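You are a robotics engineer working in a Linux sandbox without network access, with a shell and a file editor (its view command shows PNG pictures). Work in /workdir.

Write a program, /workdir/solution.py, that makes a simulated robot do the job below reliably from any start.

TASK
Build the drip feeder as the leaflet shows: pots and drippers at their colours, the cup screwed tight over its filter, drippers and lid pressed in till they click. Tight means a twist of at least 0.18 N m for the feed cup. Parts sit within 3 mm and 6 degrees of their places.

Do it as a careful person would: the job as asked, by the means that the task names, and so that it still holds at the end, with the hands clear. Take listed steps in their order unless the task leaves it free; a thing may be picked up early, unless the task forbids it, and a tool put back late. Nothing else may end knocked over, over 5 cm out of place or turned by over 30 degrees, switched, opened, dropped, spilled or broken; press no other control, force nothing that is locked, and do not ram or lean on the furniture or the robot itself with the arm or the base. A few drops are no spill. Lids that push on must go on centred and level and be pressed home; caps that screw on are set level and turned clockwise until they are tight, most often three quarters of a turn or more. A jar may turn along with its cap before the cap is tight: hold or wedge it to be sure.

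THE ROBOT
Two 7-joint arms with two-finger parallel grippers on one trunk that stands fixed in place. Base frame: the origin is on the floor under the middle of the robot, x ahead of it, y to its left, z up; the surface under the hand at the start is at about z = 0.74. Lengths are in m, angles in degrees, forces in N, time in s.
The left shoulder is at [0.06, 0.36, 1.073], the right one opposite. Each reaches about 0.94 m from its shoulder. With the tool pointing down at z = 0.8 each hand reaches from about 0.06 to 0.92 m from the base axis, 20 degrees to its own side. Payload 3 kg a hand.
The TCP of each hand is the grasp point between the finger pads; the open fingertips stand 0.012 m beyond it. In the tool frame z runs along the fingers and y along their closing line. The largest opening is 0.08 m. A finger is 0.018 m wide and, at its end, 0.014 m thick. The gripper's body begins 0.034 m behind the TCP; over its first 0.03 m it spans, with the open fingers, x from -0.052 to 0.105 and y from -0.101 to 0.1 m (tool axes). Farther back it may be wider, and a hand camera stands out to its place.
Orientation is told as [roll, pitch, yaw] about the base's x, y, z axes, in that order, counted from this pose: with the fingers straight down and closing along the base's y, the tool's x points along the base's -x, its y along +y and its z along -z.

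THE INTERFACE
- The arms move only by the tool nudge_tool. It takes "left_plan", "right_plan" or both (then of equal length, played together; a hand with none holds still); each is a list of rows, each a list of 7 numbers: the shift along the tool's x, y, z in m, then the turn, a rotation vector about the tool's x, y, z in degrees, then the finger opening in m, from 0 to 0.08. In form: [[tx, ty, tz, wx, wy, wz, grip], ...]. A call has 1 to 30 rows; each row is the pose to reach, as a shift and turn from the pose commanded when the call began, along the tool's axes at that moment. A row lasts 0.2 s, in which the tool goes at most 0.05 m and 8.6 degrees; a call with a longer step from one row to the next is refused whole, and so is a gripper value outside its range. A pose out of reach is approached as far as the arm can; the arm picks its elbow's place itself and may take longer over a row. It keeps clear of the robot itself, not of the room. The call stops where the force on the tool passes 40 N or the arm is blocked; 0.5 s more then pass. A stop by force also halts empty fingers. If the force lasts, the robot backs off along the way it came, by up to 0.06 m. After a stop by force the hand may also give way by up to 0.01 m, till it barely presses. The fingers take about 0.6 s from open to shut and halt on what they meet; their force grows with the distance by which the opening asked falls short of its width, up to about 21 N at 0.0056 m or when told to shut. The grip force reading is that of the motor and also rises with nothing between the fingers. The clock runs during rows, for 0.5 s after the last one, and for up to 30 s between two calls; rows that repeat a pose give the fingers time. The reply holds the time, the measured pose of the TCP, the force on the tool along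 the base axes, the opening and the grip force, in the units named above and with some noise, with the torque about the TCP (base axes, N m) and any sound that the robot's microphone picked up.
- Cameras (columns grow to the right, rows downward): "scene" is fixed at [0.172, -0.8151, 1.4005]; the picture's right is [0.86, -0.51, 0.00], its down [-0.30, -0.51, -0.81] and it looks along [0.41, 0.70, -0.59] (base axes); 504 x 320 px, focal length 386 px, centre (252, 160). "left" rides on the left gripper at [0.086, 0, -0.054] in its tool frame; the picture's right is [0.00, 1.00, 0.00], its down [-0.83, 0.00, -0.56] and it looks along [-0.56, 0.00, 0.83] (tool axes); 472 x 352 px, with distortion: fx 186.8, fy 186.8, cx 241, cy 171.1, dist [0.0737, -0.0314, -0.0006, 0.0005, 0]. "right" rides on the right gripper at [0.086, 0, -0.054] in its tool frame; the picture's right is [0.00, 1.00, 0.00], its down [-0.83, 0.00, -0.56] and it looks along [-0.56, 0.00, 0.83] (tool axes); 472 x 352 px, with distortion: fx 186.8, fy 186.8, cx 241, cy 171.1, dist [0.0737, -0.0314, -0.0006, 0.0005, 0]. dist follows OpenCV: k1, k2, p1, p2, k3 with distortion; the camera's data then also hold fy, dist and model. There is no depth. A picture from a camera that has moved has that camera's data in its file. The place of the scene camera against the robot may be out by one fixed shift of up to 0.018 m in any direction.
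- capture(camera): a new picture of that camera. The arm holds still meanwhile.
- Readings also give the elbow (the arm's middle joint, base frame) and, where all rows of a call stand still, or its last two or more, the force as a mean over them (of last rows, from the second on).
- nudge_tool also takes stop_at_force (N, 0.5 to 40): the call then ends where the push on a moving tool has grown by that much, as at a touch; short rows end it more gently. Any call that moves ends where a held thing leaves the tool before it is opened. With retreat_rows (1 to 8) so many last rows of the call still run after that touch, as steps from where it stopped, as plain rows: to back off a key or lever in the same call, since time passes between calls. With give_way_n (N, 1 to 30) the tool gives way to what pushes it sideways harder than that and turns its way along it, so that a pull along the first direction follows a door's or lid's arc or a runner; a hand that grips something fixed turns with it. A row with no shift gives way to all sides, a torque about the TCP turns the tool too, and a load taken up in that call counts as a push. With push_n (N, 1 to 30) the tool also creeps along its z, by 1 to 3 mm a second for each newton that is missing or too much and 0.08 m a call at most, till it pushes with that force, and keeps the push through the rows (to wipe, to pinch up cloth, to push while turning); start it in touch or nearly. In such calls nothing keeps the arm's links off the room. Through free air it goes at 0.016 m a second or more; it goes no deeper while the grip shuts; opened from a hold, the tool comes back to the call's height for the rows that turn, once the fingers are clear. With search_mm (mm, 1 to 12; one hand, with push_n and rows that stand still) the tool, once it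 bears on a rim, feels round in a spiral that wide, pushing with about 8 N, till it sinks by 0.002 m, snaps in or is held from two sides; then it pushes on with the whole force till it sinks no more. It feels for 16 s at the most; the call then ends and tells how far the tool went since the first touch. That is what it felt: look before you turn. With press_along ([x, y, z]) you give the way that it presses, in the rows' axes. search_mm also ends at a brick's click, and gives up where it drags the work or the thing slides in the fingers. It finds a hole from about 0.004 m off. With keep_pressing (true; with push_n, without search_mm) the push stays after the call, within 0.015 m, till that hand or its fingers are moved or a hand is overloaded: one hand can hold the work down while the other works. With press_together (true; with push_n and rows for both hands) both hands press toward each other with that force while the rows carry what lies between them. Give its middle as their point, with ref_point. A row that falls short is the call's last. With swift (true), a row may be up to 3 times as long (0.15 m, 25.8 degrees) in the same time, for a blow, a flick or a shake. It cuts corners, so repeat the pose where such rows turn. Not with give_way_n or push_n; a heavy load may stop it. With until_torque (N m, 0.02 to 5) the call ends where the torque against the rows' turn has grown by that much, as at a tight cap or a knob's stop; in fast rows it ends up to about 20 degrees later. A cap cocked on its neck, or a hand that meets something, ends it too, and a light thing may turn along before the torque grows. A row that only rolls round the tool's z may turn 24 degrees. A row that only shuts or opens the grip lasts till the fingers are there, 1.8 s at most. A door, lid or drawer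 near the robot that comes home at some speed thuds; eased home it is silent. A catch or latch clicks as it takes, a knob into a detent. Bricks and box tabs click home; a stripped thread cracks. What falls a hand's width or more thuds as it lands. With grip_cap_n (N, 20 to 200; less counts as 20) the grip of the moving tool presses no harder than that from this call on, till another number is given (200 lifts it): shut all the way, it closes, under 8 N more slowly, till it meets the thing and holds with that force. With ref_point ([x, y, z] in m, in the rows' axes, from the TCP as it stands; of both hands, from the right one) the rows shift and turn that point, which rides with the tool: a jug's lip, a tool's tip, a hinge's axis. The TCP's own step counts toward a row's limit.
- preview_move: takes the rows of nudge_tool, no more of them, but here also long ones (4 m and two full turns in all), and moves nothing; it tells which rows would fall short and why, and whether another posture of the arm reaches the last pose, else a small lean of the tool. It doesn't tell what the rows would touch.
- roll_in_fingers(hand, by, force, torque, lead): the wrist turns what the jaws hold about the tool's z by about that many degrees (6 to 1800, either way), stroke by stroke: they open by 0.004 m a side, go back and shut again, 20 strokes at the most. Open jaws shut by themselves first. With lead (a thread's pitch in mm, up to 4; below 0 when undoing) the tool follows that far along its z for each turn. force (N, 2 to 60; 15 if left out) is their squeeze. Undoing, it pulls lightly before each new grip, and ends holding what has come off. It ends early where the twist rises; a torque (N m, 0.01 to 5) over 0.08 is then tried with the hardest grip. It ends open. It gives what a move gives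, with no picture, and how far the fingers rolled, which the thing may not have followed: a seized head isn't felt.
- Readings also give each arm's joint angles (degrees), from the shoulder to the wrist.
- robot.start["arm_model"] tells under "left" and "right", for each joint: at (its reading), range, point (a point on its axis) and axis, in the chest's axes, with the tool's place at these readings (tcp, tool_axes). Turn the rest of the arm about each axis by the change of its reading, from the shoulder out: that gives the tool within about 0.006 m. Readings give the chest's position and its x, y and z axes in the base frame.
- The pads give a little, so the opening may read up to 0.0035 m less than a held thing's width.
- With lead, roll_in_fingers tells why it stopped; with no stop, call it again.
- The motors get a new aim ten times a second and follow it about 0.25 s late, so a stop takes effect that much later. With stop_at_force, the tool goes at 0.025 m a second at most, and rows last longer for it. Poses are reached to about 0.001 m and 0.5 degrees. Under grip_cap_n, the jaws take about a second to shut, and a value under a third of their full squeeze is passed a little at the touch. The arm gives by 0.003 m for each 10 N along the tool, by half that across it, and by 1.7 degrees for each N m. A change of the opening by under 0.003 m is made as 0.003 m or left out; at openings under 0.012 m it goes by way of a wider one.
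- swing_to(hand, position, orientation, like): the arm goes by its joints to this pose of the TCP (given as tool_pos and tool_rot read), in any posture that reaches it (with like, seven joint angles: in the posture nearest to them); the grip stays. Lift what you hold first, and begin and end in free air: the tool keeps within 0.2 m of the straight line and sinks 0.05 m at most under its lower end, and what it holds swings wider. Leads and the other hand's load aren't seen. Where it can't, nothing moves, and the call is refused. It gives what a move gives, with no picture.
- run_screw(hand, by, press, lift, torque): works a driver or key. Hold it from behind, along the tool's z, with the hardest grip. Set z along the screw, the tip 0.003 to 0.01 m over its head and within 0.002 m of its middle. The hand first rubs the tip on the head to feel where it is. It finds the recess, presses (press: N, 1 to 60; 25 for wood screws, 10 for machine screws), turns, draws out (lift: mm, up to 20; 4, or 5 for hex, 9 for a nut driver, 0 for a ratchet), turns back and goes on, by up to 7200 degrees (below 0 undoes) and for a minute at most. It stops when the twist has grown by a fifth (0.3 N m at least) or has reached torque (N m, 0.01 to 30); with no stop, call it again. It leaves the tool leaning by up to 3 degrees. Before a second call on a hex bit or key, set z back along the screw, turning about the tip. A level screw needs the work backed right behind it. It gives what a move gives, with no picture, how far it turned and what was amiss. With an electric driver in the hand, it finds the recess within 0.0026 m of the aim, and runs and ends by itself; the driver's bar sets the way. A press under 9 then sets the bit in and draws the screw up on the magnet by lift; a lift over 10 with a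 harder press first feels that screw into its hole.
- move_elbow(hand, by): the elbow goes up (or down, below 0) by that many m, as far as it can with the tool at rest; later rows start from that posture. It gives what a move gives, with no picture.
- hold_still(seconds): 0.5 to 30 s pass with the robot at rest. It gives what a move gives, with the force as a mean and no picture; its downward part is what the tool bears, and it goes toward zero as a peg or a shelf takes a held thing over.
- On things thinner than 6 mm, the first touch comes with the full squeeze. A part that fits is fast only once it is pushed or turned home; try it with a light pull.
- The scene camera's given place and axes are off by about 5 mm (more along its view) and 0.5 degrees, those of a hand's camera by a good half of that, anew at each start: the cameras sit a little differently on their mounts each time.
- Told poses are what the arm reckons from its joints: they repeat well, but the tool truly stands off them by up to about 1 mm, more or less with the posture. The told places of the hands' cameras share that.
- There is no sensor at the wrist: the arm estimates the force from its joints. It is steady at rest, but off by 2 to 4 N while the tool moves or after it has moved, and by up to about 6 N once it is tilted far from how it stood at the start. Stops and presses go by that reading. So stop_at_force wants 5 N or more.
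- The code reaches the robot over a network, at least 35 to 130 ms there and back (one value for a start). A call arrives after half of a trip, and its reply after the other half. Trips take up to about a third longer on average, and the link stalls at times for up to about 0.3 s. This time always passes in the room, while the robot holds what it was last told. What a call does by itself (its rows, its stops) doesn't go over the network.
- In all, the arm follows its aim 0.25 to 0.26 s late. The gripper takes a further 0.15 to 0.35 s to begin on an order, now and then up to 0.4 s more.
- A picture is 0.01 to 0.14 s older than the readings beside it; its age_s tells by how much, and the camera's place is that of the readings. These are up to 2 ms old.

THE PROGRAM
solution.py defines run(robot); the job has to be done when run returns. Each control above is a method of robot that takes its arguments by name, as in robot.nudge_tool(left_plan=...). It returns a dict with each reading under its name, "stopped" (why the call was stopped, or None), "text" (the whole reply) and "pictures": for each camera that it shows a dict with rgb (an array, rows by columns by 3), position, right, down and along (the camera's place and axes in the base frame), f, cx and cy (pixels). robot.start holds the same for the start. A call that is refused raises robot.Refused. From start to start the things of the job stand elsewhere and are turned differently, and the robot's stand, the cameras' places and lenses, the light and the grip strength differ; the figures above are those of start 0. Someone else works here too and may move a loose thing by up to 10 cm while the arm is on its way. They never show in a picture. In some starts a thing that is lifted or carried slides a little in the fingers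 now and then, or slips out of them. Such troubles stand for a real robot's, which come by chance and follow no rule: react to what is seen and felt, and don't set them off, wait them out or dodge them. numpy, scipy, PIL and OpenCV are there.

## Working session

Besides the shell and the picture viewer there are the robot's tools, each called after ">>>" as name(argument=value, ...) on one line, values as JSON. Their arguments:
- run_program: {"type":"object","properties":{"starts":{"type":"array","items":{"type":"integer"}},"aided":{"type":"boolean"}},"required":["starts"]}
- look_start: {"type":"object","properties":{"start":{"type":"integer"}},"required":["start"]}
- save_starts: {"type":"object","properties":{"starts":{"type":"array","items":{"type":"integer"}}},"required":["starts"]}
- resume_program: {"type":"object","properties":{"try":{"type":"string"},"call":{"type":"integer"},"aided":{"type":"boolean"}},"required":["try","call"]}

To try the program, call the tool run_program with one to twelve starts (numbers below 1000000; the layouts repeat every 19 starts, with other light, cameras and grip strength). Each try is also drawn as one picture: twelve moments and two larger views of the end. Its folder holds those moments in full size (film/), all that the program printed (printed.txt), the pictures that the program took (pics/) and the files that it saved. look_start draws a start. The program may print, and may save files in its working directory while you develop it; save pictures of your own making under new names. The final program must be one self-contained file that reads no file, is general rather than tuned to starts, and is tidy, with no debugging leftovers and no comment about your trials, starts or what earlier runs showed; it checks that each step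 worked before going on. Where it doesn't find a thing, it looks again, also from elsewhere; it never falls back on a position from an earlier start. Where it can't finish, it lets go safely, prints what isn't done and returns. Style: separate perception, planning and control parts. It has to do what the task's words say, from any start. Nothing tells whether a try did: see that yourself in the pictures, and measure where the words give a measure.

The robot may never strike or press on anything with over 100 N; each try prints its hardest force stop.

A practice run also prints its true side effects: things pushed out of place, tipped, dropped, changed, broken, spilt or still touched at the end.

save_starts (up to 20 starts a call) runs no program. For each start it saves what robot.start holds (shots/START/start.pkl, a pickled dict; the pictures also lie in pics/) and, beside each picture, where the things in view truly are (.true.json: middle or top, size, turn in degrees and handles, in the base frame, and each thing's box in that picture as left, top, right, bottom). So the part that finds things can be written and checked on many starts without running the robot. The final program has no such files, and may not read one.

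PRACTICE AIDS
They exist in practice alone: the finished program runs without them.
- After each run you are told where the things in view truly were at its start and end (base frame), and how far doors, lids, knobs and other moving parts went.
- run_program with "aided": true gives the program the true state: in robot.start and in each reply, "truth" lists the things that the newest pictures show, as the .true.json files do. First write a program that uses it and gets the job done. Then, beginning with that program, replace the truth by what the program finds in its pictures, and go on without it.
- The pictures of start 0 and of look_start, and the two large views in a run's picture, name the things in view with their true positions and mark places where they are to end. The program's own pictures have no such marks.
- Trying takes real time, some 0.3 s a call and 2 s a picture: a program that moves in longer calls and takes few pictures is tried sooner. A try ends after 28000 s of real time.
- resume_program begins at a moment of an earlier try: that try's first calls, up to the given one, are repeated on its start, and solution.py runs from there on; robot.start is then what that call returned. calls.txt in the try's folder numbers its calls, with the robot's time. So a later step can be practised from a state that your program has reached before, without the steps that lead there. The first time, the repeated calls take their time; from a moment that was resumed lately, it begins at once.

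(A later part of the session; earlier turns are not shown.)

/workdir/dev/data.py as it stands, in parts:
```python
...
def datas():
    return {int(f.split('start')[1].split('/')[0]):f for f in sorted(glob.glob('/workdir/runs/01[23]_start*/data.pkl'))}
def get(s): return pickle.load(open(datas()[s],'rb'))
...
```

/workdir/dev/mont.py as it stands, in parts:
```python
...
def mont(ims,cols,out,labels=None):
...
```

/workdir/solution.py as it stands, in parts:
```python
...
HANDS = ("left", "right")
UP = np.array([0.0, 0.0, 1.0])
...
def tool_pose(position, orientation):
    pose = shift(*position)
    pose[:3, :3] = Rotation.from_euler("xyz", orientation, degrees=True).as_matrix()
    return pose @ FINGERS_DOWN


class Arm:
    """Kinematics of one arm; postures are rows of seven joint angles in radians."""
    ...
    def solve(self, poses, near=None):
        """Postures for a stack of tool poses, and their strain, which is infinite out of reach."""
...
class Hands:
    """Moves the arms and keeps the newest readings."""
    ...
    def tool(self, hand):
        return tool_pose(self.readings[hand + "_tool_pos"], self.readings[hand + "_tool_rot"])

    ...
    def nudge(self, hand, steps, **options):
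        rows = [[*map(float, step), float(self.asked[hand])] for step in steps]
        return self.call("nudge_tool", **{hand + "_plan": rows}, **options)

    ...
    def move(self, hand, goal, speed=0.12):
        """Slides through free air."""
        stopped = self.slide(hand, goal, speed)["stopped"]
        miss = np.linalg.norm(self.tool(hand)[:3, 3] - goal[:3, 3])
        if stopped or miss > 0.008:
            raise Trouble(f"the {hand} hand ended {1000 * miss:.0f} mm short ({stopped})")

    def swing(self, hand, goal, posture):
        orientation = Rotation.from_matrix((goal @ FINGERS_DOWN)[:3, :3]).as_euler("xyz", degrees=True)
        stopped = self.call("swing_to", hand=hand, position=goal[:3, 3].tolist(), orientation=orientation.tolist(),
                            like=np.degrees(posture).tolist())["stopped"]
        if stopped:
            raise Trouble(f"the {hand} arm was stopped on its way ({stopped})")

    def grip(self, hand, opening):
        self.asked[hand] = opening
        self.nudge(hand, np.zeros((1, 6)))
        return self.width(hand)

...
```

```bash
cd /workdir; cat dev/parts/p5_arm.py dev/parts/p7_control.py dev/s1.py dev/ov.py dev/data.py dev/t1.py dev/t3.py dev/t6.py
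```

```text
# ======================================================================================
# Planning
# ======================================================================================

FINGERS_DOWN = turn(y=180)
CEILING = 1.13      # the highest place of a tool; the wrist stands 0.3 m over it


def tool_pose(position, orientation):
    pose = shift(*position)
    pose[:3, :3] = Rotation.from_euler("xyz", orientation, degrees=True).as_matrix()
    return pose @ FINGERS_DOWN


class Arm:
    """Kinematics of one arm; postures are rows of seven joint angles in radians."""

    def __init__(self, start, hand):
        model, chest = start["arm_model"][hand], np.array(start["chest axes"]).T
        self.side = 1 if hand == "left" else -1
        self.zero = np.radians(model["at"])
        self.low, self.high = np.radians(model["range"]).T
        self.points = np.array(model["point"]) @ chest.T + start["chest position"]
        self.axes = unit(np.array(model["axis"]) @ chest.T)
        self.tool = shift(*(chest @ model["tcp"] + start["chest position"]))
        self.tool[:3, :3] = Rotation.from_matrix(chest @ np.array(model["tool_axes"]).T).as_matrix()
        self.skews = np.array([np.cross(np.eye(3), axis) for axis in self.axes])

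    def forward(self, postures):
        """Tool poses, joint points and joint axes."""
        moved, points, axes = np.tile(np.eye(4), (len(postures), 1, 1)), [], []
        for joint, skew in enumerate(self.skews):
            rotation = moved[:, :3, :3]
            points.append(rotation @ self.points[joint] + moved[:, :3, 3])
            axes.append(rotation @ self.axes[joint])
            angle = (postures[:, joint] - self.zero[joint])[:, None, None]
            moved[:, :3, :3] = rotation @ (np.eye(3) + np.sin(angle) * skew + (1 - np.cos(angle)) * skew @ skew)
            moved[:, :3, 3] = points[-1] - moved[:, :3, :3] @ self.points[joint]
        return moved @ self.tool, np.stack(points, axis=1), np.stack(axes, axis=1)

    def plain_postures(self, poses):
        """Elbow-up postures that roughly face the poses."""
        wrist = poses[:, :3, 3] - 0.21 * poses[:, :3, 2] - self.points[0]
        bearing = np.arctan2(wrist[:, 1], wrist[:, 0])
        yaw = np.arctan2(-poses[:, 0, 1], poses[:, 1, 1])
        middle = (self.low[6] + self.high[6]) / 2
        postures = np.tile(np.radians([0.0, 10.0, 0.0, 115.0, 0.0, 60.0, 0.0]), (len(poses), 1))
        postures[:, 0] = -self.side * bearing
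        postures[:, 6] = (self.side * (yaw - bearing) - middle + np.pi) % (2 * np.pi) + middle - np.pi
        return postures

    def solve(self, poses, near=None):
        """Postures for a stack of tool poses, and their strain, which is infinite out of reach."""
        postures = self.plain_postures(poses) if near is None else np.array(np.broadcast_to(near, (len(poses), 7)))
        middle, half = (self.low + self.high) / 2, (self.high - self.low) / 2
        for step in range(24):
            tools, points, axes = self.forward(postures)
            twist = Rotation.from_matrix(poses[:, :3, :3] @ tools[:, :3, :3].transpose(0, 2, 1)).as_rotvec()
            miss = np.c_[poses[:, :3, 3] - tools[:, :3, 3], 0.3 * twist]
            columns = np.concatenate([np.cross(axes, tools[:, None, :3, 3] - points), 0.3 * axes], axis=2)
            jacobian = columns.transpose(0, 2, 1)
            ease = np.zeros_like(postures)
            if near is None and step < 18:
                ease = -0.5 * ((postures - middle) / half) ** 7 - postures * [0, 0, 0.15, 0, 0.1, 0, 0]
            pull = np.linalg.solve(jacobian @ columns + 1e-4 * np.eye(6), miss[..., None] - jacobian @ ease[..., None])
            change = ease + (columns @ pull)[..., 0]
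            change *= 0.4 / np.maximum(np.abs(change).max(axis=1, keepdims=True), 0.4)
            postures = np.clip(postures + change, self.low, self.high)
        margins = np.degrees(np.minimum(postures - self.low, self.high - postures))
        margins[:, 3] = np.minimum(margins[:, 3], 2 * (np.degrees(postures[:, 3]) - 32.0))
        strain = (np.maximum(1 - margins / 45.0, 0.0) ** 2).sum(axis=1) * 3 + 0.15 * (postures[:, [2, 4]] ** 2).sum(axis=1)
        return postures, np.where((np.linalg.norm(miss, axis=1) < 0.001) & (margins.min(axis=1) > 6.0), strain, np.inf)

    def forearm_balls(self, postures):
        points = self.forward(postures)[1]
        shares = np.array([0.0, 0.2, 0.4, 0.7])[None, :, None]
        return points[:, 4, None] * (1 - shares) + points[:, 3, None] * shares, np.full(4, 0.075)


def gaps(things, points, radii, within):
    """For each row of balls its least gap to the table and to each solid near by, at most `within`."""
    found = [np.minimum((points[..., 2] - radii).min(axis=1) - TABLE_Z, within)]
    rows, numbers = np.nonzero(points[..., 2] - radii < max([0.0] + [thing.heights[1] for thing in things]) + within)
    points, radii = points[rows, numbers], radii[numbers]
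    for thing in things:
        local = carry(inverse(thing.pose), points)
        beyond = np.maximum(thing.shape.low - local, local - thing.shape.high)
        near = np.flatnonzero(np.maximum(np.maximum(beyond[:, 0], beyond[:, 1]), beyond[:, 2]) - radii < within)
        for solid, back in zip(thing.shape.solids if len(near) else (), thing.shape.backs):
            found.append(np.full(len(found[0]), within))
            np.minimum.at(found[-1], rows[near], solid.distance(carry(back, local[near])) - radii[near])
    return np.stack(found, axis=1)


def crowding(things, tools, body, least, enough):
    """A cost for each tool pose that grows as the balls of a body come near things; infinite under the least gap."""
    room = gaps(things, carry(tools, body[:, :3]), body[:, 3], enough)
    return np.where(room.min(axis=1) < least, np.inf, ((1 - room / enough) ** 2).sum(axis=1))


# ======================================================================================
# Control
# ======================================================================================

class Slipped(Trouble):
    """The held thing has left the fingers."""


class Hands:
    """Moves the arms and keeps the newest readings."""

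    def __init__(self, robot):
        self.robot, self.readings = robot, dict(robot.start)
        self.asked = {hand: min(self.width(hand), 0.08) for hand in HANDS}

    def tool(self, hand):
        return tool_pose(self.readings[hand + "_tool_pos"], self.readings[hand + "_tool_rot"])

    def posture(self, hand):
        return np.radians(self.readings[hand + "_joint angles"])

    def width(self, hand):
        return self.readings[hand + "_grip_width"]

    def call(self, name, **arguments):
        try:
            reply = getattr(self.robot, name)(**arguments)
        except self.robot.Refused as refusal:
            raise Trouble(f"{name} was refused: {refusal}") from None
        self.readings.update(reply)
        if "left the tool" in (reply.get("stopped") or ""):
            raise Slipped("it slipped out of the fingers")
        return reply

    def nudge(self, hand, steps, **options):
        rows = [[*map(float, step), float(self.asked[hand])] for step in steps]
        return self.call("nudge_tool", **{hand + "_plan": rows}, **options)

    def slide(self, hand, goal, speed=0.12, **options):
        """Goes straight to a pose, easing in and out, and settles there."""
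        step = inverse(self.tool(hand)) @ goal
        step = np.r_[step[:3, 3], rotation_vector(step)]
        length = max(np.linalg.norm(step[:3]) / (0.2 * speed), np.linalg.norm(step[3:]) / 5.0)
        count = int(np.clip(np.ceil(length), 1, 28))
        shares = (1 - np.cos(np.pi * np.arange(1, count + 1) / count)) / 2
        return self.nudge(hand, np.outer([*shares, 1, 1], step), **options)

    def move(self, hand, goal, speed=0.12):
        """Slides through free air."""
        stopped = self.slide(hand, goal, speed)["stopped"]
        miss = np.linalg.norm(self.tool(hand)[:3, 3] - goal[:3, 3])
        if stopped or miss > 0.008:
            raise Trouble(f"the {hand} hand ended {1000 * miss:.0f} mm short ({stopped})")

    def swing(self, hand, goal, posture):
        orientation = Rotation.from_matrix((goal @ FINGERS_DOWN)[:3, :3]).as_euler("xyz", degrees=True)
        stopped = self.call("swing_to", hand=hand, position=goal[:3, 3].tolist(), orientation=orientation.tolist(),
                            like=np.degrees(posture).tolist())["stopped"]
        if stopped:
            raise Trouble(f"the {hand} arm was stopped on its way ({stopped})")

    def grip(self, hand, opening):
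        self.asked[hand] = opening
        self.nudge(hand, np.zeros((1, 6)))
        return self.width(hand)

    def picture(self, hand):
        return self.robot.capture(camera=hand)["pictures"][hand]


import pickle
def viewpose(target,yaw,slant,dist):
    mount=shift(0.086,0,-0.054); ray=np.array([-np.sin(np.radians(22)),0,np.cos(np.radians(22))])
    R=turn(z=yaw)@turn(y=22-slant)@FINGERS_DOWN
    return shift(*(np.array(target)-carry(R,mount[:3,3]+dist*ray)))@R
def run(robot):
    H=Hands(robot); A={h:Arm(robot.start,h) for h in HANDS}; views=[]; TR={}
    def upd():
        for t in H.readings.get('truth') or []: TR[t['name']]=t
    def go(h,P):
        q,s=A[h].solve(P[None]); H.swing(h,P,q[0]); upd()

    def park(h): go(h,tool_pose([0.35,0.52*A[h].side,1.08],[0,0,0]))
    def look(h,target,yaw,slant,dist,tag):
        C=[(a,b) for a in (0,15,-15,30,-30,50,-50) for b in (0,8,16,24,32)]
        P=np.array([viewpose(target,yaw+a,slant+b,dist) for a,b in C]); q,s=A[h].solve(P)
        s=s+[abs(a)/30+b/10 for a,b in C]; k=np.argmin(s)
        if not np.isfinite(s[k]): print('no view',tag); return
        go(h,P[k]); H.nudge(h,np.zeros((1,6)))
        p=dict(H.picture(h)); p.update(hand=h,tag=tag,tool=H.tool(h),opening=H.width(h)); views.append(p); H.nudge(h,np.zeros((1,6))); upd()
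    upd(); park('left')
    look('right',[0.66,-0.08,0.76],10,18,0.40,'over')
    sx,sy=TR['feeder stand']['centre'][:2]; sx-=0.0085
    for h in('right','left'):
        s=A[h].side
        look(h,[sx+0.02,sy,0.773],-s*15,20,0.24,'A')
        look(h,[sx+0.04,sy+s*0.02,0.773],-s*70,35,0.27,'B')
        look(h,[sx-0.09,sy+s*0.27,0.76],0,15,0.30,'C')
        look(h,[sx+0.07,sy+s*0.27,0.76],0,22,0.28,'D')
        look(h,[sx,sy+s*0.36,0.76],s*70,25,0.30,'E')
        park(h)
    st={k:v for k,v in robot.start.items() if k!='truth'}
    pickle.dump(dict(views=views,truth=TR,start=st),open('data.pkl','wb'))
import sys,os,glob,pickle,cv2,numpy as np
sys.path.insert(0,'/workdir/dev')
np.set_printoptions(precision=4,suppress=True,linewidth=170)
from mont import mont,load
def lib(upto='p9'):
    src=''.join(open(f).read() for f in sorted(glob.glob('/workdir/dev/parts/p*.py')) if os.path.basename(f)[:2]<=upto)
    open('/workdir/dev/_lib.py','w').write(src)
    import importlib; return importlib.import_module('_lib')
from ov import *
def datas():
    return {int(f.split('start')[1].split('/')[0]):f for f in sorted(glob.glob('/workdir/runs/01[23]_start*/data.pkl'))}
def get(s): return pickle.load(open(datas()[s],'rb'))
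def views_of(L,D):
    st=D['start']; cams={h:L.Camera(st['pictures'][h],L.tool_pose(st[h+'_tool_pos'],st[h+'_tool_rot'])) for h in L.HANDS}
    V=[]
    for p in D['views']:
        v=L.View(cams[p['hand']],p,p['opening']); v.hand=p['hand']; v.tag=p['hand'][0]+p['tag']; V.append(v)
    return cams,V
def true_things(L,T):
    out={}
    sh={'feed cup':L.cup_shape(),'feed filter':L.filter_shape(),'orange cup lid':L.lid_shape()}
    for c in L.COLOURS: sh[c+' seedling pot']=L.pot_shape(c); sh[c+' dripper']=L.dripper_shape(c)
    for n,s in sh.items():
        if n in T and T[n]['tilt']<3: out[n]=L.Thing(n,s,None,L.shift(*(np.array(T[n]['centre'])-s.middle*[0,0,1])))
    s=L.rail_shape(); t=T['blue feed rail']; out['rail']=L.Thing('rail',s,None,L.shift(*t['centre'])@L.turn(z=t['yaw']+90)@L.shift(-0.033,0,-0.017))
    c=T['feeder stand']['centre']; bx=round((c[0]+.0535)/.01)*.01
    out['stand']=L.Thing('stand',L.stand_shape(),None,L.shift(bx-0.062,c[1],0.773)); out['board']=L.Thing('board',L.board_shape(),None,L.shift(bx,c[1],0.749))
    return out
def labels(L,v,things):
    h,w=v.rgb.shape[:2]; px=np.stack(np.meshgrid(np.arange(w),np.arange(h)),-1).reshape(-1,2).astype(float); r=v.rays(px)
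    best=np.full(len(px),np.inf); lab=np.full(len(px),'',object)
    for t in things:
        d,k=t.shape.cast(t.pose,v.eye,r); m=d<best; best[m]=d[m]
        names=np.array([t.name.split()[-1]+':'+str(s.paint) for s in t.shape.seen],object); lab[m]=names[k[m]]
    return lab.reshape(h,w)
from data import *
L=lib()
def draw(v,edges,box,sc=4,gam=.7):
    x0,y0,x1,y1=[int(a) for a in box]
    im=cv2.resize((255*(v.rgb.clip(0,255)/255)**gam).astype(np.uint8),None,fx=sc,fy=sc,interpolation=cv2.INTER_CUBIC)
    for e in edges:
        p=v.project(L.carry(e.thing.pose,e.points)); s=e.support()
        for a,b,t,u in zip(p,e.found,e.trust,s):
            cv2.circle(im,tuple(int(c) for c in ((a+.5)*sc-.5).round()),1,(0,255,0) if u>.5 else (255,0,255) if t>.3 else (0,128,255),-1)
    return im[max(0,y0)*sc:y1*sc,max(0,x0)*sc:x1*sc]
def balance(cams,V,T):
    for h,c in cams.items():
        pts=L.carry(T['board'].pose,np.array([[x,y,0] for x in np.linspace(-.14,.14,15) for y in np.linspace(-.35,.35,36) if abs(y)>.18]))
        cols=[]
        for v in V:
            if v.camera is c:
                p=v.project(pts); p=p[v.frames(p)&(p[:,1]<215)]
                if len(p): cols.append(L.sample(v.rgb,p[None])[0])
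        c.balance=(L.BOARD_RGB/np.median(np.vstack(cols),0)).astype(np.float32)
if __name__=='__main__':
  for s in datas():
    D=get(s); cams,V=views_of(L,D); T=true_things(L,D['truth']); balance(cams,V,T)
    for h in L.HANDS:
        vs=[v for v in V if v.hand==h]
        P,q,E=L.calibrate(vs,T['stand'],[t for n,t in T.items() if n not in('stand','board')])
        e=cams[h].error; n=len(vs)
        print(s,h[0],(e[:3,3]*1e3).round(1),L.rotation_vector(e).round(2),'stand',((P-T['stand'].pose)[:3,3]*1e3).round(1),L.rotation_vector(P).round(2),round(q,2),np.round([x.support().mean() for x in E[n:]],2))
    if s==33:
        mont([draw(vs[1],[E[1],E[n+1]],(0,0,472,352),3),draw(vs[3],[E[3]],(110,205,370,300),5)],1,'../view/m.png')
from t1 import *
import time
def parts():
    P=[L.Thing('blue feed rail',L.rail_shape(),'blue',rests=(0,180)),L.Thing('orange cup lid',L.lid_shape(),'orange',rests=(0,141,180),round=True),L.Thing('feed cup',L.cup_shape(),'grey',rests=(0,90,180),round=True)]
    P+=[L.Thing(c+' seedling pot',L.pot_shape(c),c,rests=(0,80,180),round=True) for c in L.COLOURS]
    P+=[L.Thing('feed filter',L.filter_shape(),'grey',rests=(0,75,180),round=True)]
    P+=[L.Thing(c+' dripper',L.dripper_shape(c),c,rests=(0,77,180),round=True) for c in L.COLOURS]
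    return P
def prep(s):
    D=get(s); cams,V=views_of(L,D); T=true_things(L,D['truth']); balance(cams,V,T)
    for h in L.HANDS: P=L.calibrate([v for v in V if v.hand==h],T['stand'],[])[0]
    st=L.Thing('stand',L.stand_shape(L.COLOURS),"mahogany",P); b=T['board']
    lf=L.Thing('leaflet',L.leaflet_shape(),None,b.pose@L.shift(.165,.26 if s!=35 else .204,-.009))
    return D,cams,V,[st,b,lf]
def crop(v,t,others,size=150):
    e=L.Edges(t,v,others,2); c=v.project(t.middle); r=max(20,1.5*t.shape.reach*187/np.linalg.norm(t.middle-v.eye))
    im=draw(v,[e],(c[0]-r,c[1]-r,c[0]+r,c[1]+r),sc=int(np.clip(size/2/r+.5,1,5)))
    return cv2.resize(im,(size,size),interpolation=cv2.INTER_AREA) if im.size else np.zeros((size,size,3),np.uint8)
if __name__=='__main__':
  ims=[]; OUT={}
  for s in [int(a) for a in sys.argv[1:]] or datas():
    D,cams,V,known=prep(s); line=f'{s}'; t0=time.time()
    for p in parts():
        f=L.search(p,V,known); t=D['truth'][p.name]; n=p.name.split(); n=n[0][0]+n[-1][:3]
        if f is None: line+=f' {n} NONE'; ims.append(np.zeros((140,140,3),np.uint8)); continue
        p.pose=f.pose; e=(p.middle-t['centre'])*1e3; dt=L.angle_between(p.axis,L.UP)-t['tilt']
        bad=np.linalg.norm(e)>3.5 or abs(dt)>5
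        line+=f' {n} {f.share:.2f}'+(f'[{e.round()} {dt:.0f}/{t["tilt"]}]' if bad else '')
        ims.append(crop(L.best_views(p,p.middle,V,known)[0],p,known,140)); known.append(p)
    OUT[s]={p.name:p.pose for p in known}
    print(line,f'{time.time()-t0:.0f}s',flush=True)
  mont(ims,10,'../view/m.png'); pickle.dump(OUT,open('found.pkl','wb'))
from t3 import *
for s in datas():
    D=get(s); cams,V=views_of(L,D); T=true_things(L,D['truth']); t0=time.time()
    st=L.Thing('stand',L.stand_shape(),'mahogany'); st.paint='label'
    f=L.search(st,V[:1],[]); t1=time.time()
    print(s,end=' ')
    if f: print('stand',((f.pose-T['stand'].pose)[:3,3]*1e3).round(),L.rotation_vector(f.pose).round(1),round(f.share,2),f'{t1-t0:.1f}s',end=' ')
    else: print('no stand',end=' ')
    lf=L.Thing('leaflet',L.leaflet_shape(),'print'); f=L.search(lf,V[:1],[T['stand']])
    if f: print('leaflet',((f.pose-T['board'].pose)[:3,3]*1e3).round(),L.rotation_vector(f.pose).round(1),round(f.share,2),f'{time.time()-t1:.1f}s')
    else: print('no leaflet')
```

View /workdir/start0/pics/000_scene.png

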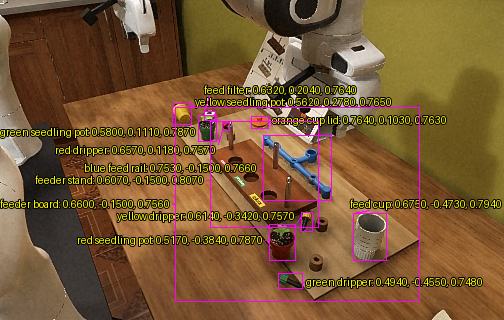

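```bash
cd /workdir; cat dev/dump.py | head -30; cat dev/mont.py; python3 dev/dump.py 2>/dev/null | cut -c1-260 | head -60
```

```text
import json,pickle,sys
for s in range(19):
    T={}
    for c in ['scene','left','right']:
        for t in json.load(open(f'shots/{s}/pics/000_{c}.true.json'))['things']:
            if t['name'] not in T or 'size' not in T[t['name']]:
                T[t['name']]=dict(t,cams=T.get(t['name'],{}).get('cams',''))
            T[t['name']]['cams']+=c[0]
    d=pickle.load(open(f'shots/{s}/start.pkl','rb'))
    print('---',s,d['left_tool_pos'],d['right_tool_pos'],d['chest position'],d['pictures']['scene']['position'],d['pictures']['scene']['f'],d['pictures']['left']['f'],d['pictures']['left']['rgb'].shape)
    for n in sorted(T,key=lambda n:n.split()[-1]):
        t=T[n]
        if 'size' in t: print('  ',n,t['centre'],t['size'] if s==0 or 'feeder' in n else '',t['yaw'],t['tilt'],t['cams'])
        else: print('  ',t)
import sys,glob,pickle,cv2,numpy as np
def load(run,pat='*'):
    return [(f,pickle.load(open(f,'rb'))) for f in sorted(glob.glob(f'/workdir/runs/{run}*/cap_{pat}.pkl'))]
def mont(ims,cols,out,labels=None):
    h=max(i.shape[0] for i in ims); w=max(i.shape[1] for i in ims)
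    rows=(len(ims)+cols-1)//cols
    M=np.zeros((rows*h,cols*w,3),np.uint8)
    for k,i in enumerate(ims):
        i=np.ascontiguousarray(i)
        if labels: cv2.putText(i,str(labels[k]),(3,15),0,0.5,(255,255,255),1)
        M[k//cols*h:k//cols*h+i.shape[0],k%cols*w:k%cols*w+i.shape[1]]=i
    cv2.imwrite(out,M[:,:,::-1])
if __name__=='__main__':
    run=sys.argv[1]; a,b=map(int,sys.argv[2].split(':')); cols=int(sys.argv[3]); sc=float(sys.argv[4]); flip=len(sys.argv)>5 and sys.argv[5]=='f'
    L=load(run)[a:b]
    ims=[cv2.resize(d['rgb'][::-1,::-1] if flip else d['rgb'],None,fx=sc,fy=sc,interpolation=cv2.INTER_CUBIC) for f,d in L]
    mont(ims,cols,'/workdir/view/m.png',[f.split('/')[-1][4:-4] for f,d in L])
--- 0 [0.4039, 0.0711, 1.101] [0.5809, -0.3883, 1.0717] [0.0002, 0.0, 1.073] [ 0.172  -0.8151  1.4005] 385.6 186.8 (352, 472, 3)
   feeder board [0.66, -0.15, 0.756] [0.72, 0.3, 0.033] -90.0 0 slr
   feed cup [0.675, -0.473, 0.794] [0.058, 0.058, 0.09] 149.0 0 slr
   red dripper [0.657, 0.118, 0.757] [0.022, 0.022, 0.048] -177.0 77 slr
   green dripper [0.494, -0.455, 0.748] [0.022, 0.022, 0.048] -144.0 77 slr
   yellow dripper [0.614, -0.342, 0.757] [0.022, 0.022, 0.048] 127.0 77 slr
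   feed filter [0.632, 0.204, 0.764] [0.034, 0.034, 0.03] -119.0 0 slr
   orange cup lid [0.764, 0.103, 0.763] [0.058, 0.058, 0.028] 28.0 0 slr
   red seedling pot [0.517, -0.384, 0.787] [0.054, 0.054, 0.076] 25.0 0 slr
   green seedling pot [0.58, 0.111, 0.787] [0.054, 0.054, 0.076] -153.0 0 slr
   yellow seedling pot [0.562, 0.278, 0.765] [0.054, 0.054, 0.076] -143.0 80 slr
   blue feed rail [0.753, -0.15, 0.766] [0.302, 0.088, 0.034] -90.0 0 slr
   feeder stand [0.607, -0.15, 0.807] [0.32, 0.137, 0.116] -90.0 0 slr
--- 1 [0.5133, 0.1083, 1.047] [0.5317, -0.4245, 1.0843] [0.0, 0.0, 1.073] [0.1525 0.5596 1.516 ] 439.6 186.8 (352, 472, 3)
   feeder board [0.66, -0.1, 0.756] [0.72, 0.3, 0.033] -90.0 0 slr
   feed cup [0.617, -0.451, 0.794]  -61.0 0 slr
   red dripper [0.686, 0.181, 0.757]  3.0 77 slr
   green dripper [0.471, -0.414, 0.748]  176.0 77 slr
   yellow dripper [0.677, -0.339, 0.757]  80.0 77 slr
   feed filter [0.624, 0.242, 0.764]  -36.0 0 slr
   orange cup lid [0.741, 0.149, 0.763]  -91.0 0 slr
   {'name': 'muslin', 'centre': [0.597, -0.693, 0.757], 'corners': [[0.45, -0.622, 0.741], [0.519, -0.794, 0.741], [0.624, -0.835, 0.761], [0.693, -0.607, 0.766]], 'top_z': 0.796, 'own_corners': [[0.703, -0.629, 0.741], [0.662, -0.735, 0.741], [0.624, -0.835, 
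   red seedling pot [0.531, -0.328, 0.787]  -34.0 0 slr
   green seedling pot [0.56, 0.12, 0.787]  -90.0 0 slr
   yellow seedling pot [0.528, 0.244, 0.787]  144.0 0 slr
   blue feed rail [0.753, -0.1, 0.766]  -90.0 0 slr
   feeder stand [0.607, -0.1, 0.807] [0.32, 0.137, 0.116] -90.0 0 slr
--- 2 [0.5869, 0.2434, 1.0952] [0.5529, -0.2241, 1.0365] [-0.0001, -0.0001, 1.0731] [0.1696 0.6197 1.4809] 439.6 186.8 (352, 472, 3)
   feeder board [0.76, 0.0, 0.756] [0.72, 0.3, 0.033] -90.0 0 slr
   feed cup [0.768, -0.307, 0.794]  59.0 0 slr
   red dripper [0.762, 0.237, 0.757]  13.0 77 slr
   green dripper [0.593, -0.317, 0.748]  -141.0 77 slr
   yellow dripper [0.706, -0.205, 0.757]  115.0 77 slr
   feed filter [0.776, 0.306, 0.764]  38.0 0 slr
   orange cup lid [0.863, 0.215, 0.763]  150.0 0 slr
   red seedling pot [0.543, -0.245, 0.766]  -116.0 80 slr
   green seedling pot [0.66, 0.22, 0.787]  -90.0 0 slr
   yellow seedling pot [0.549, 0.327, 0.765]  88.0 80 slr
   blue feed rail [0.853, 0.0, 0.766]  -90.0 0 slr
   feeder stand [0.706, 0.0, 0.807] [0.32, 0.137, 0.116] -90.0 0 slr
--- 3 [0.4123, 0.5886, 0.9964] [0.5972, -0.3512, 1.0351] [-0.0001, 0.0, 1.0729] [0.4934 0.0369 1.9451] 413.0 186.8 (352, 472, 3)
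   feeder board [0.81, -0.1, 0.756] [0.72, 0.3, 0.033] -90.0 0 slr
   feed cup [0.806, -0.442, 0.794]  81.0 0 slr
   red dripper [0.792, 0.181, 0.757]  170.0 77 slr
   green dripper [0.599, -0.351, 0.748]  -173.0 77 slr
   yellow dripper [0.814, -0.303, 0.757]  38.0 77 slr
   feed filter [0.784, 0.248, 0.764]  -111.0 0 slr
   orange cup lid [0.864, 0.157, 0.763]  -54.0 0 slr
   red seedling pot [0.71, -0.32, 0.787]  -90.0 0 slr
   green seedling pot [0.638, 0.097, 0.778]  16.0 0 slr
   yellow seedling pot [0.671, 0.201, 0.787]  -69.0 0 slr
   blue feed rail [0.913, -0.303, 0.766]  -94.0 0 slr
   feeder stand [0.756, -0.1, 0.807] [0.32, 0.137, 0.116] -90.0 0 slr
--- 4 [0.6728, 0.1426, 1.0147] [0.5982, -0.3492, 1.0825] [0.0001, -0.0, 1.0731] [ 0.0812 -0.6144  1.4635] 439.6 186.8 (352, 472, 3)
   feeder board [0.81, -0.1, 0.756] [0.72, 0.3, 0.033] -90.0 0 slr
   feed cup [0.791, -0.411, 0.794]  -105.0 0 slr
   red dripper [0.814, 0.12, 0.757]  12.0 77 slr
   green dripper [0.71, -0.429, 0.757]  88.0 77 slr
   yellow dripper [0.808, -0.336, 0.757]  135.0 77 slr
   feed filter [0.822, 0.286, 0.755]  17.0 75 slr
```

```bash
cd /workdir/dev; export OMP_NUM_THREADS=1 OPENBLAS_NUM_THREADS=1; python3 - <<'E'
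from data import *
ims=[]
for s in list(datas())[:6]:
    D=get(s); ims.append(D['views'][0]['rgb'])
print(list(datas()))
mont(ims,3,'../view/m.png')
E
```

```text
[22, 19, 23, 24, 25, 28, 30, 32, 33, 35, 37]
```

View /workdir/view/m.png

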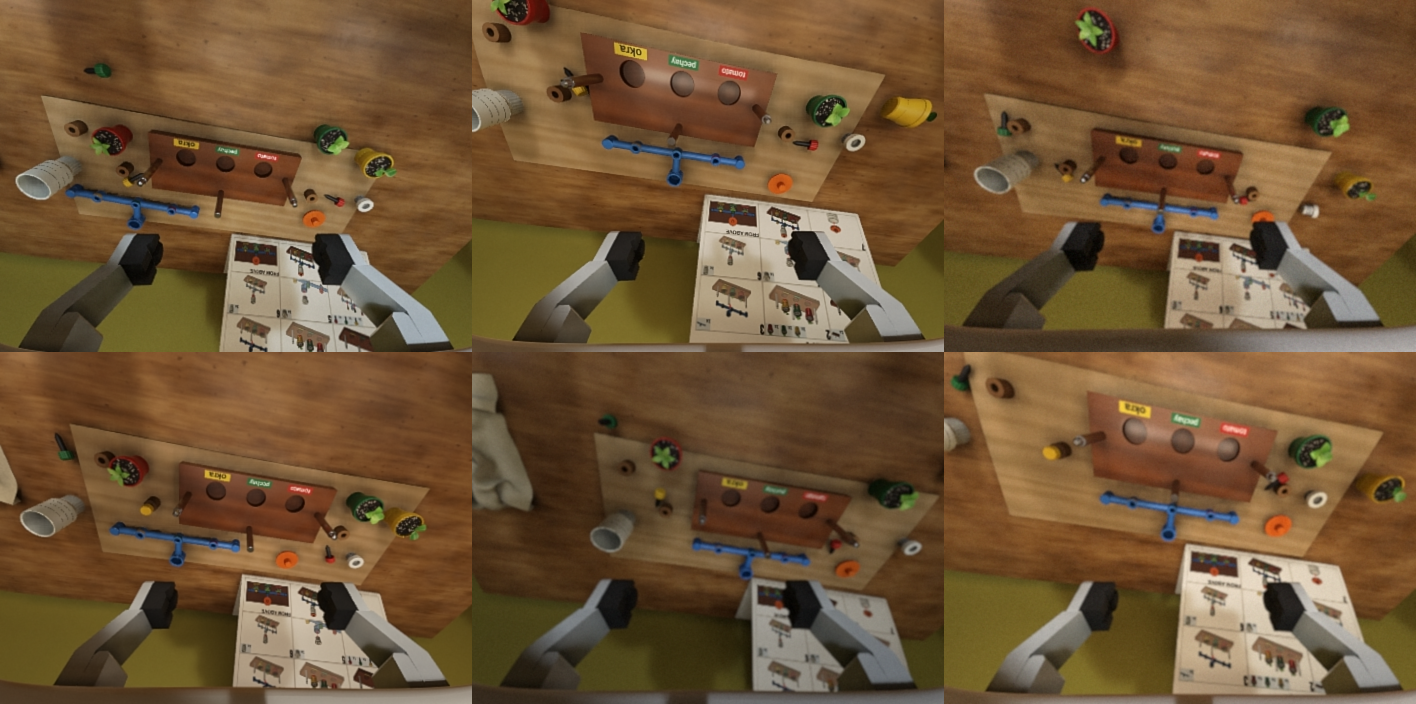

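```bash
cd /workdir; cat > dev/x1.py <<'E'


def run(robot):
    H=Hands(robot); A={h:Arm(robot.start,h) for h in HANDS}
    def go(h,P):
        q,s=A[h].solve(P[None]); H.swing(h,P,q[0])
    go('left',tool_pose([0.35,0.52,1.08],[0,0,0]))
    h='right'
    for op,pitch in((0.0,0),(0.03,0),(0.03,-35)):
        go(h,tool_pose([0.5,-0.1,0.95],[0,pitch,0])); H.grip(h,op)
        H.move(h,tool_pose([0.5,-0.1,0.765],[0,pitch,0]))
        down=(H.tool(h)[:3,:3].T@-UP).tolist()
        for n in (6,15):
            try: r=H.nudge(h,np.zeros((12,6)),push_n=n,**({'press_along':down} if pitch else {}))
            except Trouble as e: print(e); continue
            print(op,pitch,n,r[h+'_tool_pos'],r[h+'_force'],r['clock'],r['stopped'],[l for l in r['text'].split('\n') if not l.startswith(('left','right','chest','clock'))])
        H.move(h,tool_pose([0.5,-0.1,0.80],[0,pitch,0]))
E
cat dev/parts/p*.py dev/x1.py > solution.py
```

```text
(no output)
```

>>> run_program(starts=[3])

```text
start 3: the program ran to its end; ended at 41 s after 19 calls; force stops 1, the hardest at 40 N; side effects: none; picture: runs/014_start3/film.png
truly, at the start (base frame, m): red seedling pot middle [0.71, -0.32, 0.787], turned -90.0 degrees; green seedling pot middle [0.638, 0.097, 0.778], turned 16.0 degrees; yellow seedling pot middle [0.671, 0.201, 0.787], turned -69.0 degrees; blue feed rail middle [0.913, -0.303, 0.766], turned -94.0 degrees; feed filter middle [0.784, 0.248, 0.764], turned -111.0 degrees; red dripper middle [0.792, 0.181, 0.757], turned 170.0 degrees; green dripper middle [0.599, -0.351, 0.748], turned -173.0 degrees; yellow dripper middle [0.814, -0.303, 0.757], turned 38.0 degrees; feed cup middle [0.806, -0.442, 0.794], turned 81.0 degrees; orange cup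 lid middle [0.864, 0.157, 0.763], turned -54.0 degrees; feeder stand middle [0.756, -0.1, 0.807], turned -90.0 degrees; feeder board middle [0.81, -0.1, 0.756], turned -90.0 degrees
truly, at the end (base frame, m): red seedling pot middle [0.71, -0.32, 0.787], turned -90.0 degrees; green seedling pot middle [0.638, 0.097, 0.778], turned 16.0 degrees; yellow seedling pot middle [0.671, 0.201, 0.787], turned -69.0 degrees; blue feed rail middle [0.913, -0.303, 0.766], turned -94.0 degrees; feed filter middle [0.784, 0.248, 0.764], turned -111.0 degrees; red dripper middle [0.792, 0.181, 0.757], turned 170.0 degrees; green dripper middle [0.599, -0.351, 0.748], turned -173.0 degrees; yellow dripper middle [0.814, -0.303, 0.757], turned 38.0 degrees; feed cup middle [0.806, -0.442, 0.794], turned 81.0 degrees; orange cup lid middle [0.864, 0.157, 0.763], turned -54.0 degrees; feeder stand middle [0.756, -0.1, 0.807], turned -90.0 degrees; feeder board middle [0.81, -0.1, 0.756], turned -90.0 degrees
0.0 0 6 [0.5, -0.0997, 0.7522] [-1.7, 0.7, -0.1] 8.8 stopped in row 7 (right hand): the force on the tool passed its limit at 40 N (the readings are from after the stop); the commanded pose is now the measured one ['stops so far: 1, the hardest at 40 N', 'stopped in row 7 (right hand): the force on the tool passed its limit at 40 N (the readings are from after the stop); the commanded pose is now the measured one']
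0.0 0 15 [0.4997, -0.0999, 0.7522] [-6.5, -2.4, 13.9] 11.8 None ['stops so far: 1, the hardest at 40 N']
0.03 0 6 [0.5001, -0.0995, 0.7523] [-2.6, -0.7, 7.3] 21.4 None ['stops so far: 1, the hardest at 40 N']
0.03 0 15 [0.5001, -0.0995, 0.7523] [-5.3, -2.5, 15.4] 24.4 None ['stops so far: 1, the hardest at 40 N']
0.03 -35 6 [0.5001, -0.1005, 0.755] [-0.8, -0.2, 6.7] 36.6 None ['stops so far: 1, the hardest at 40 N']
0.03 -35 15 [0.5001, -0.1005, 0.755] [-1.5, -0.8, 12.7] 39.7 None ['stops so far: 1, the hardest at 40 N']
```

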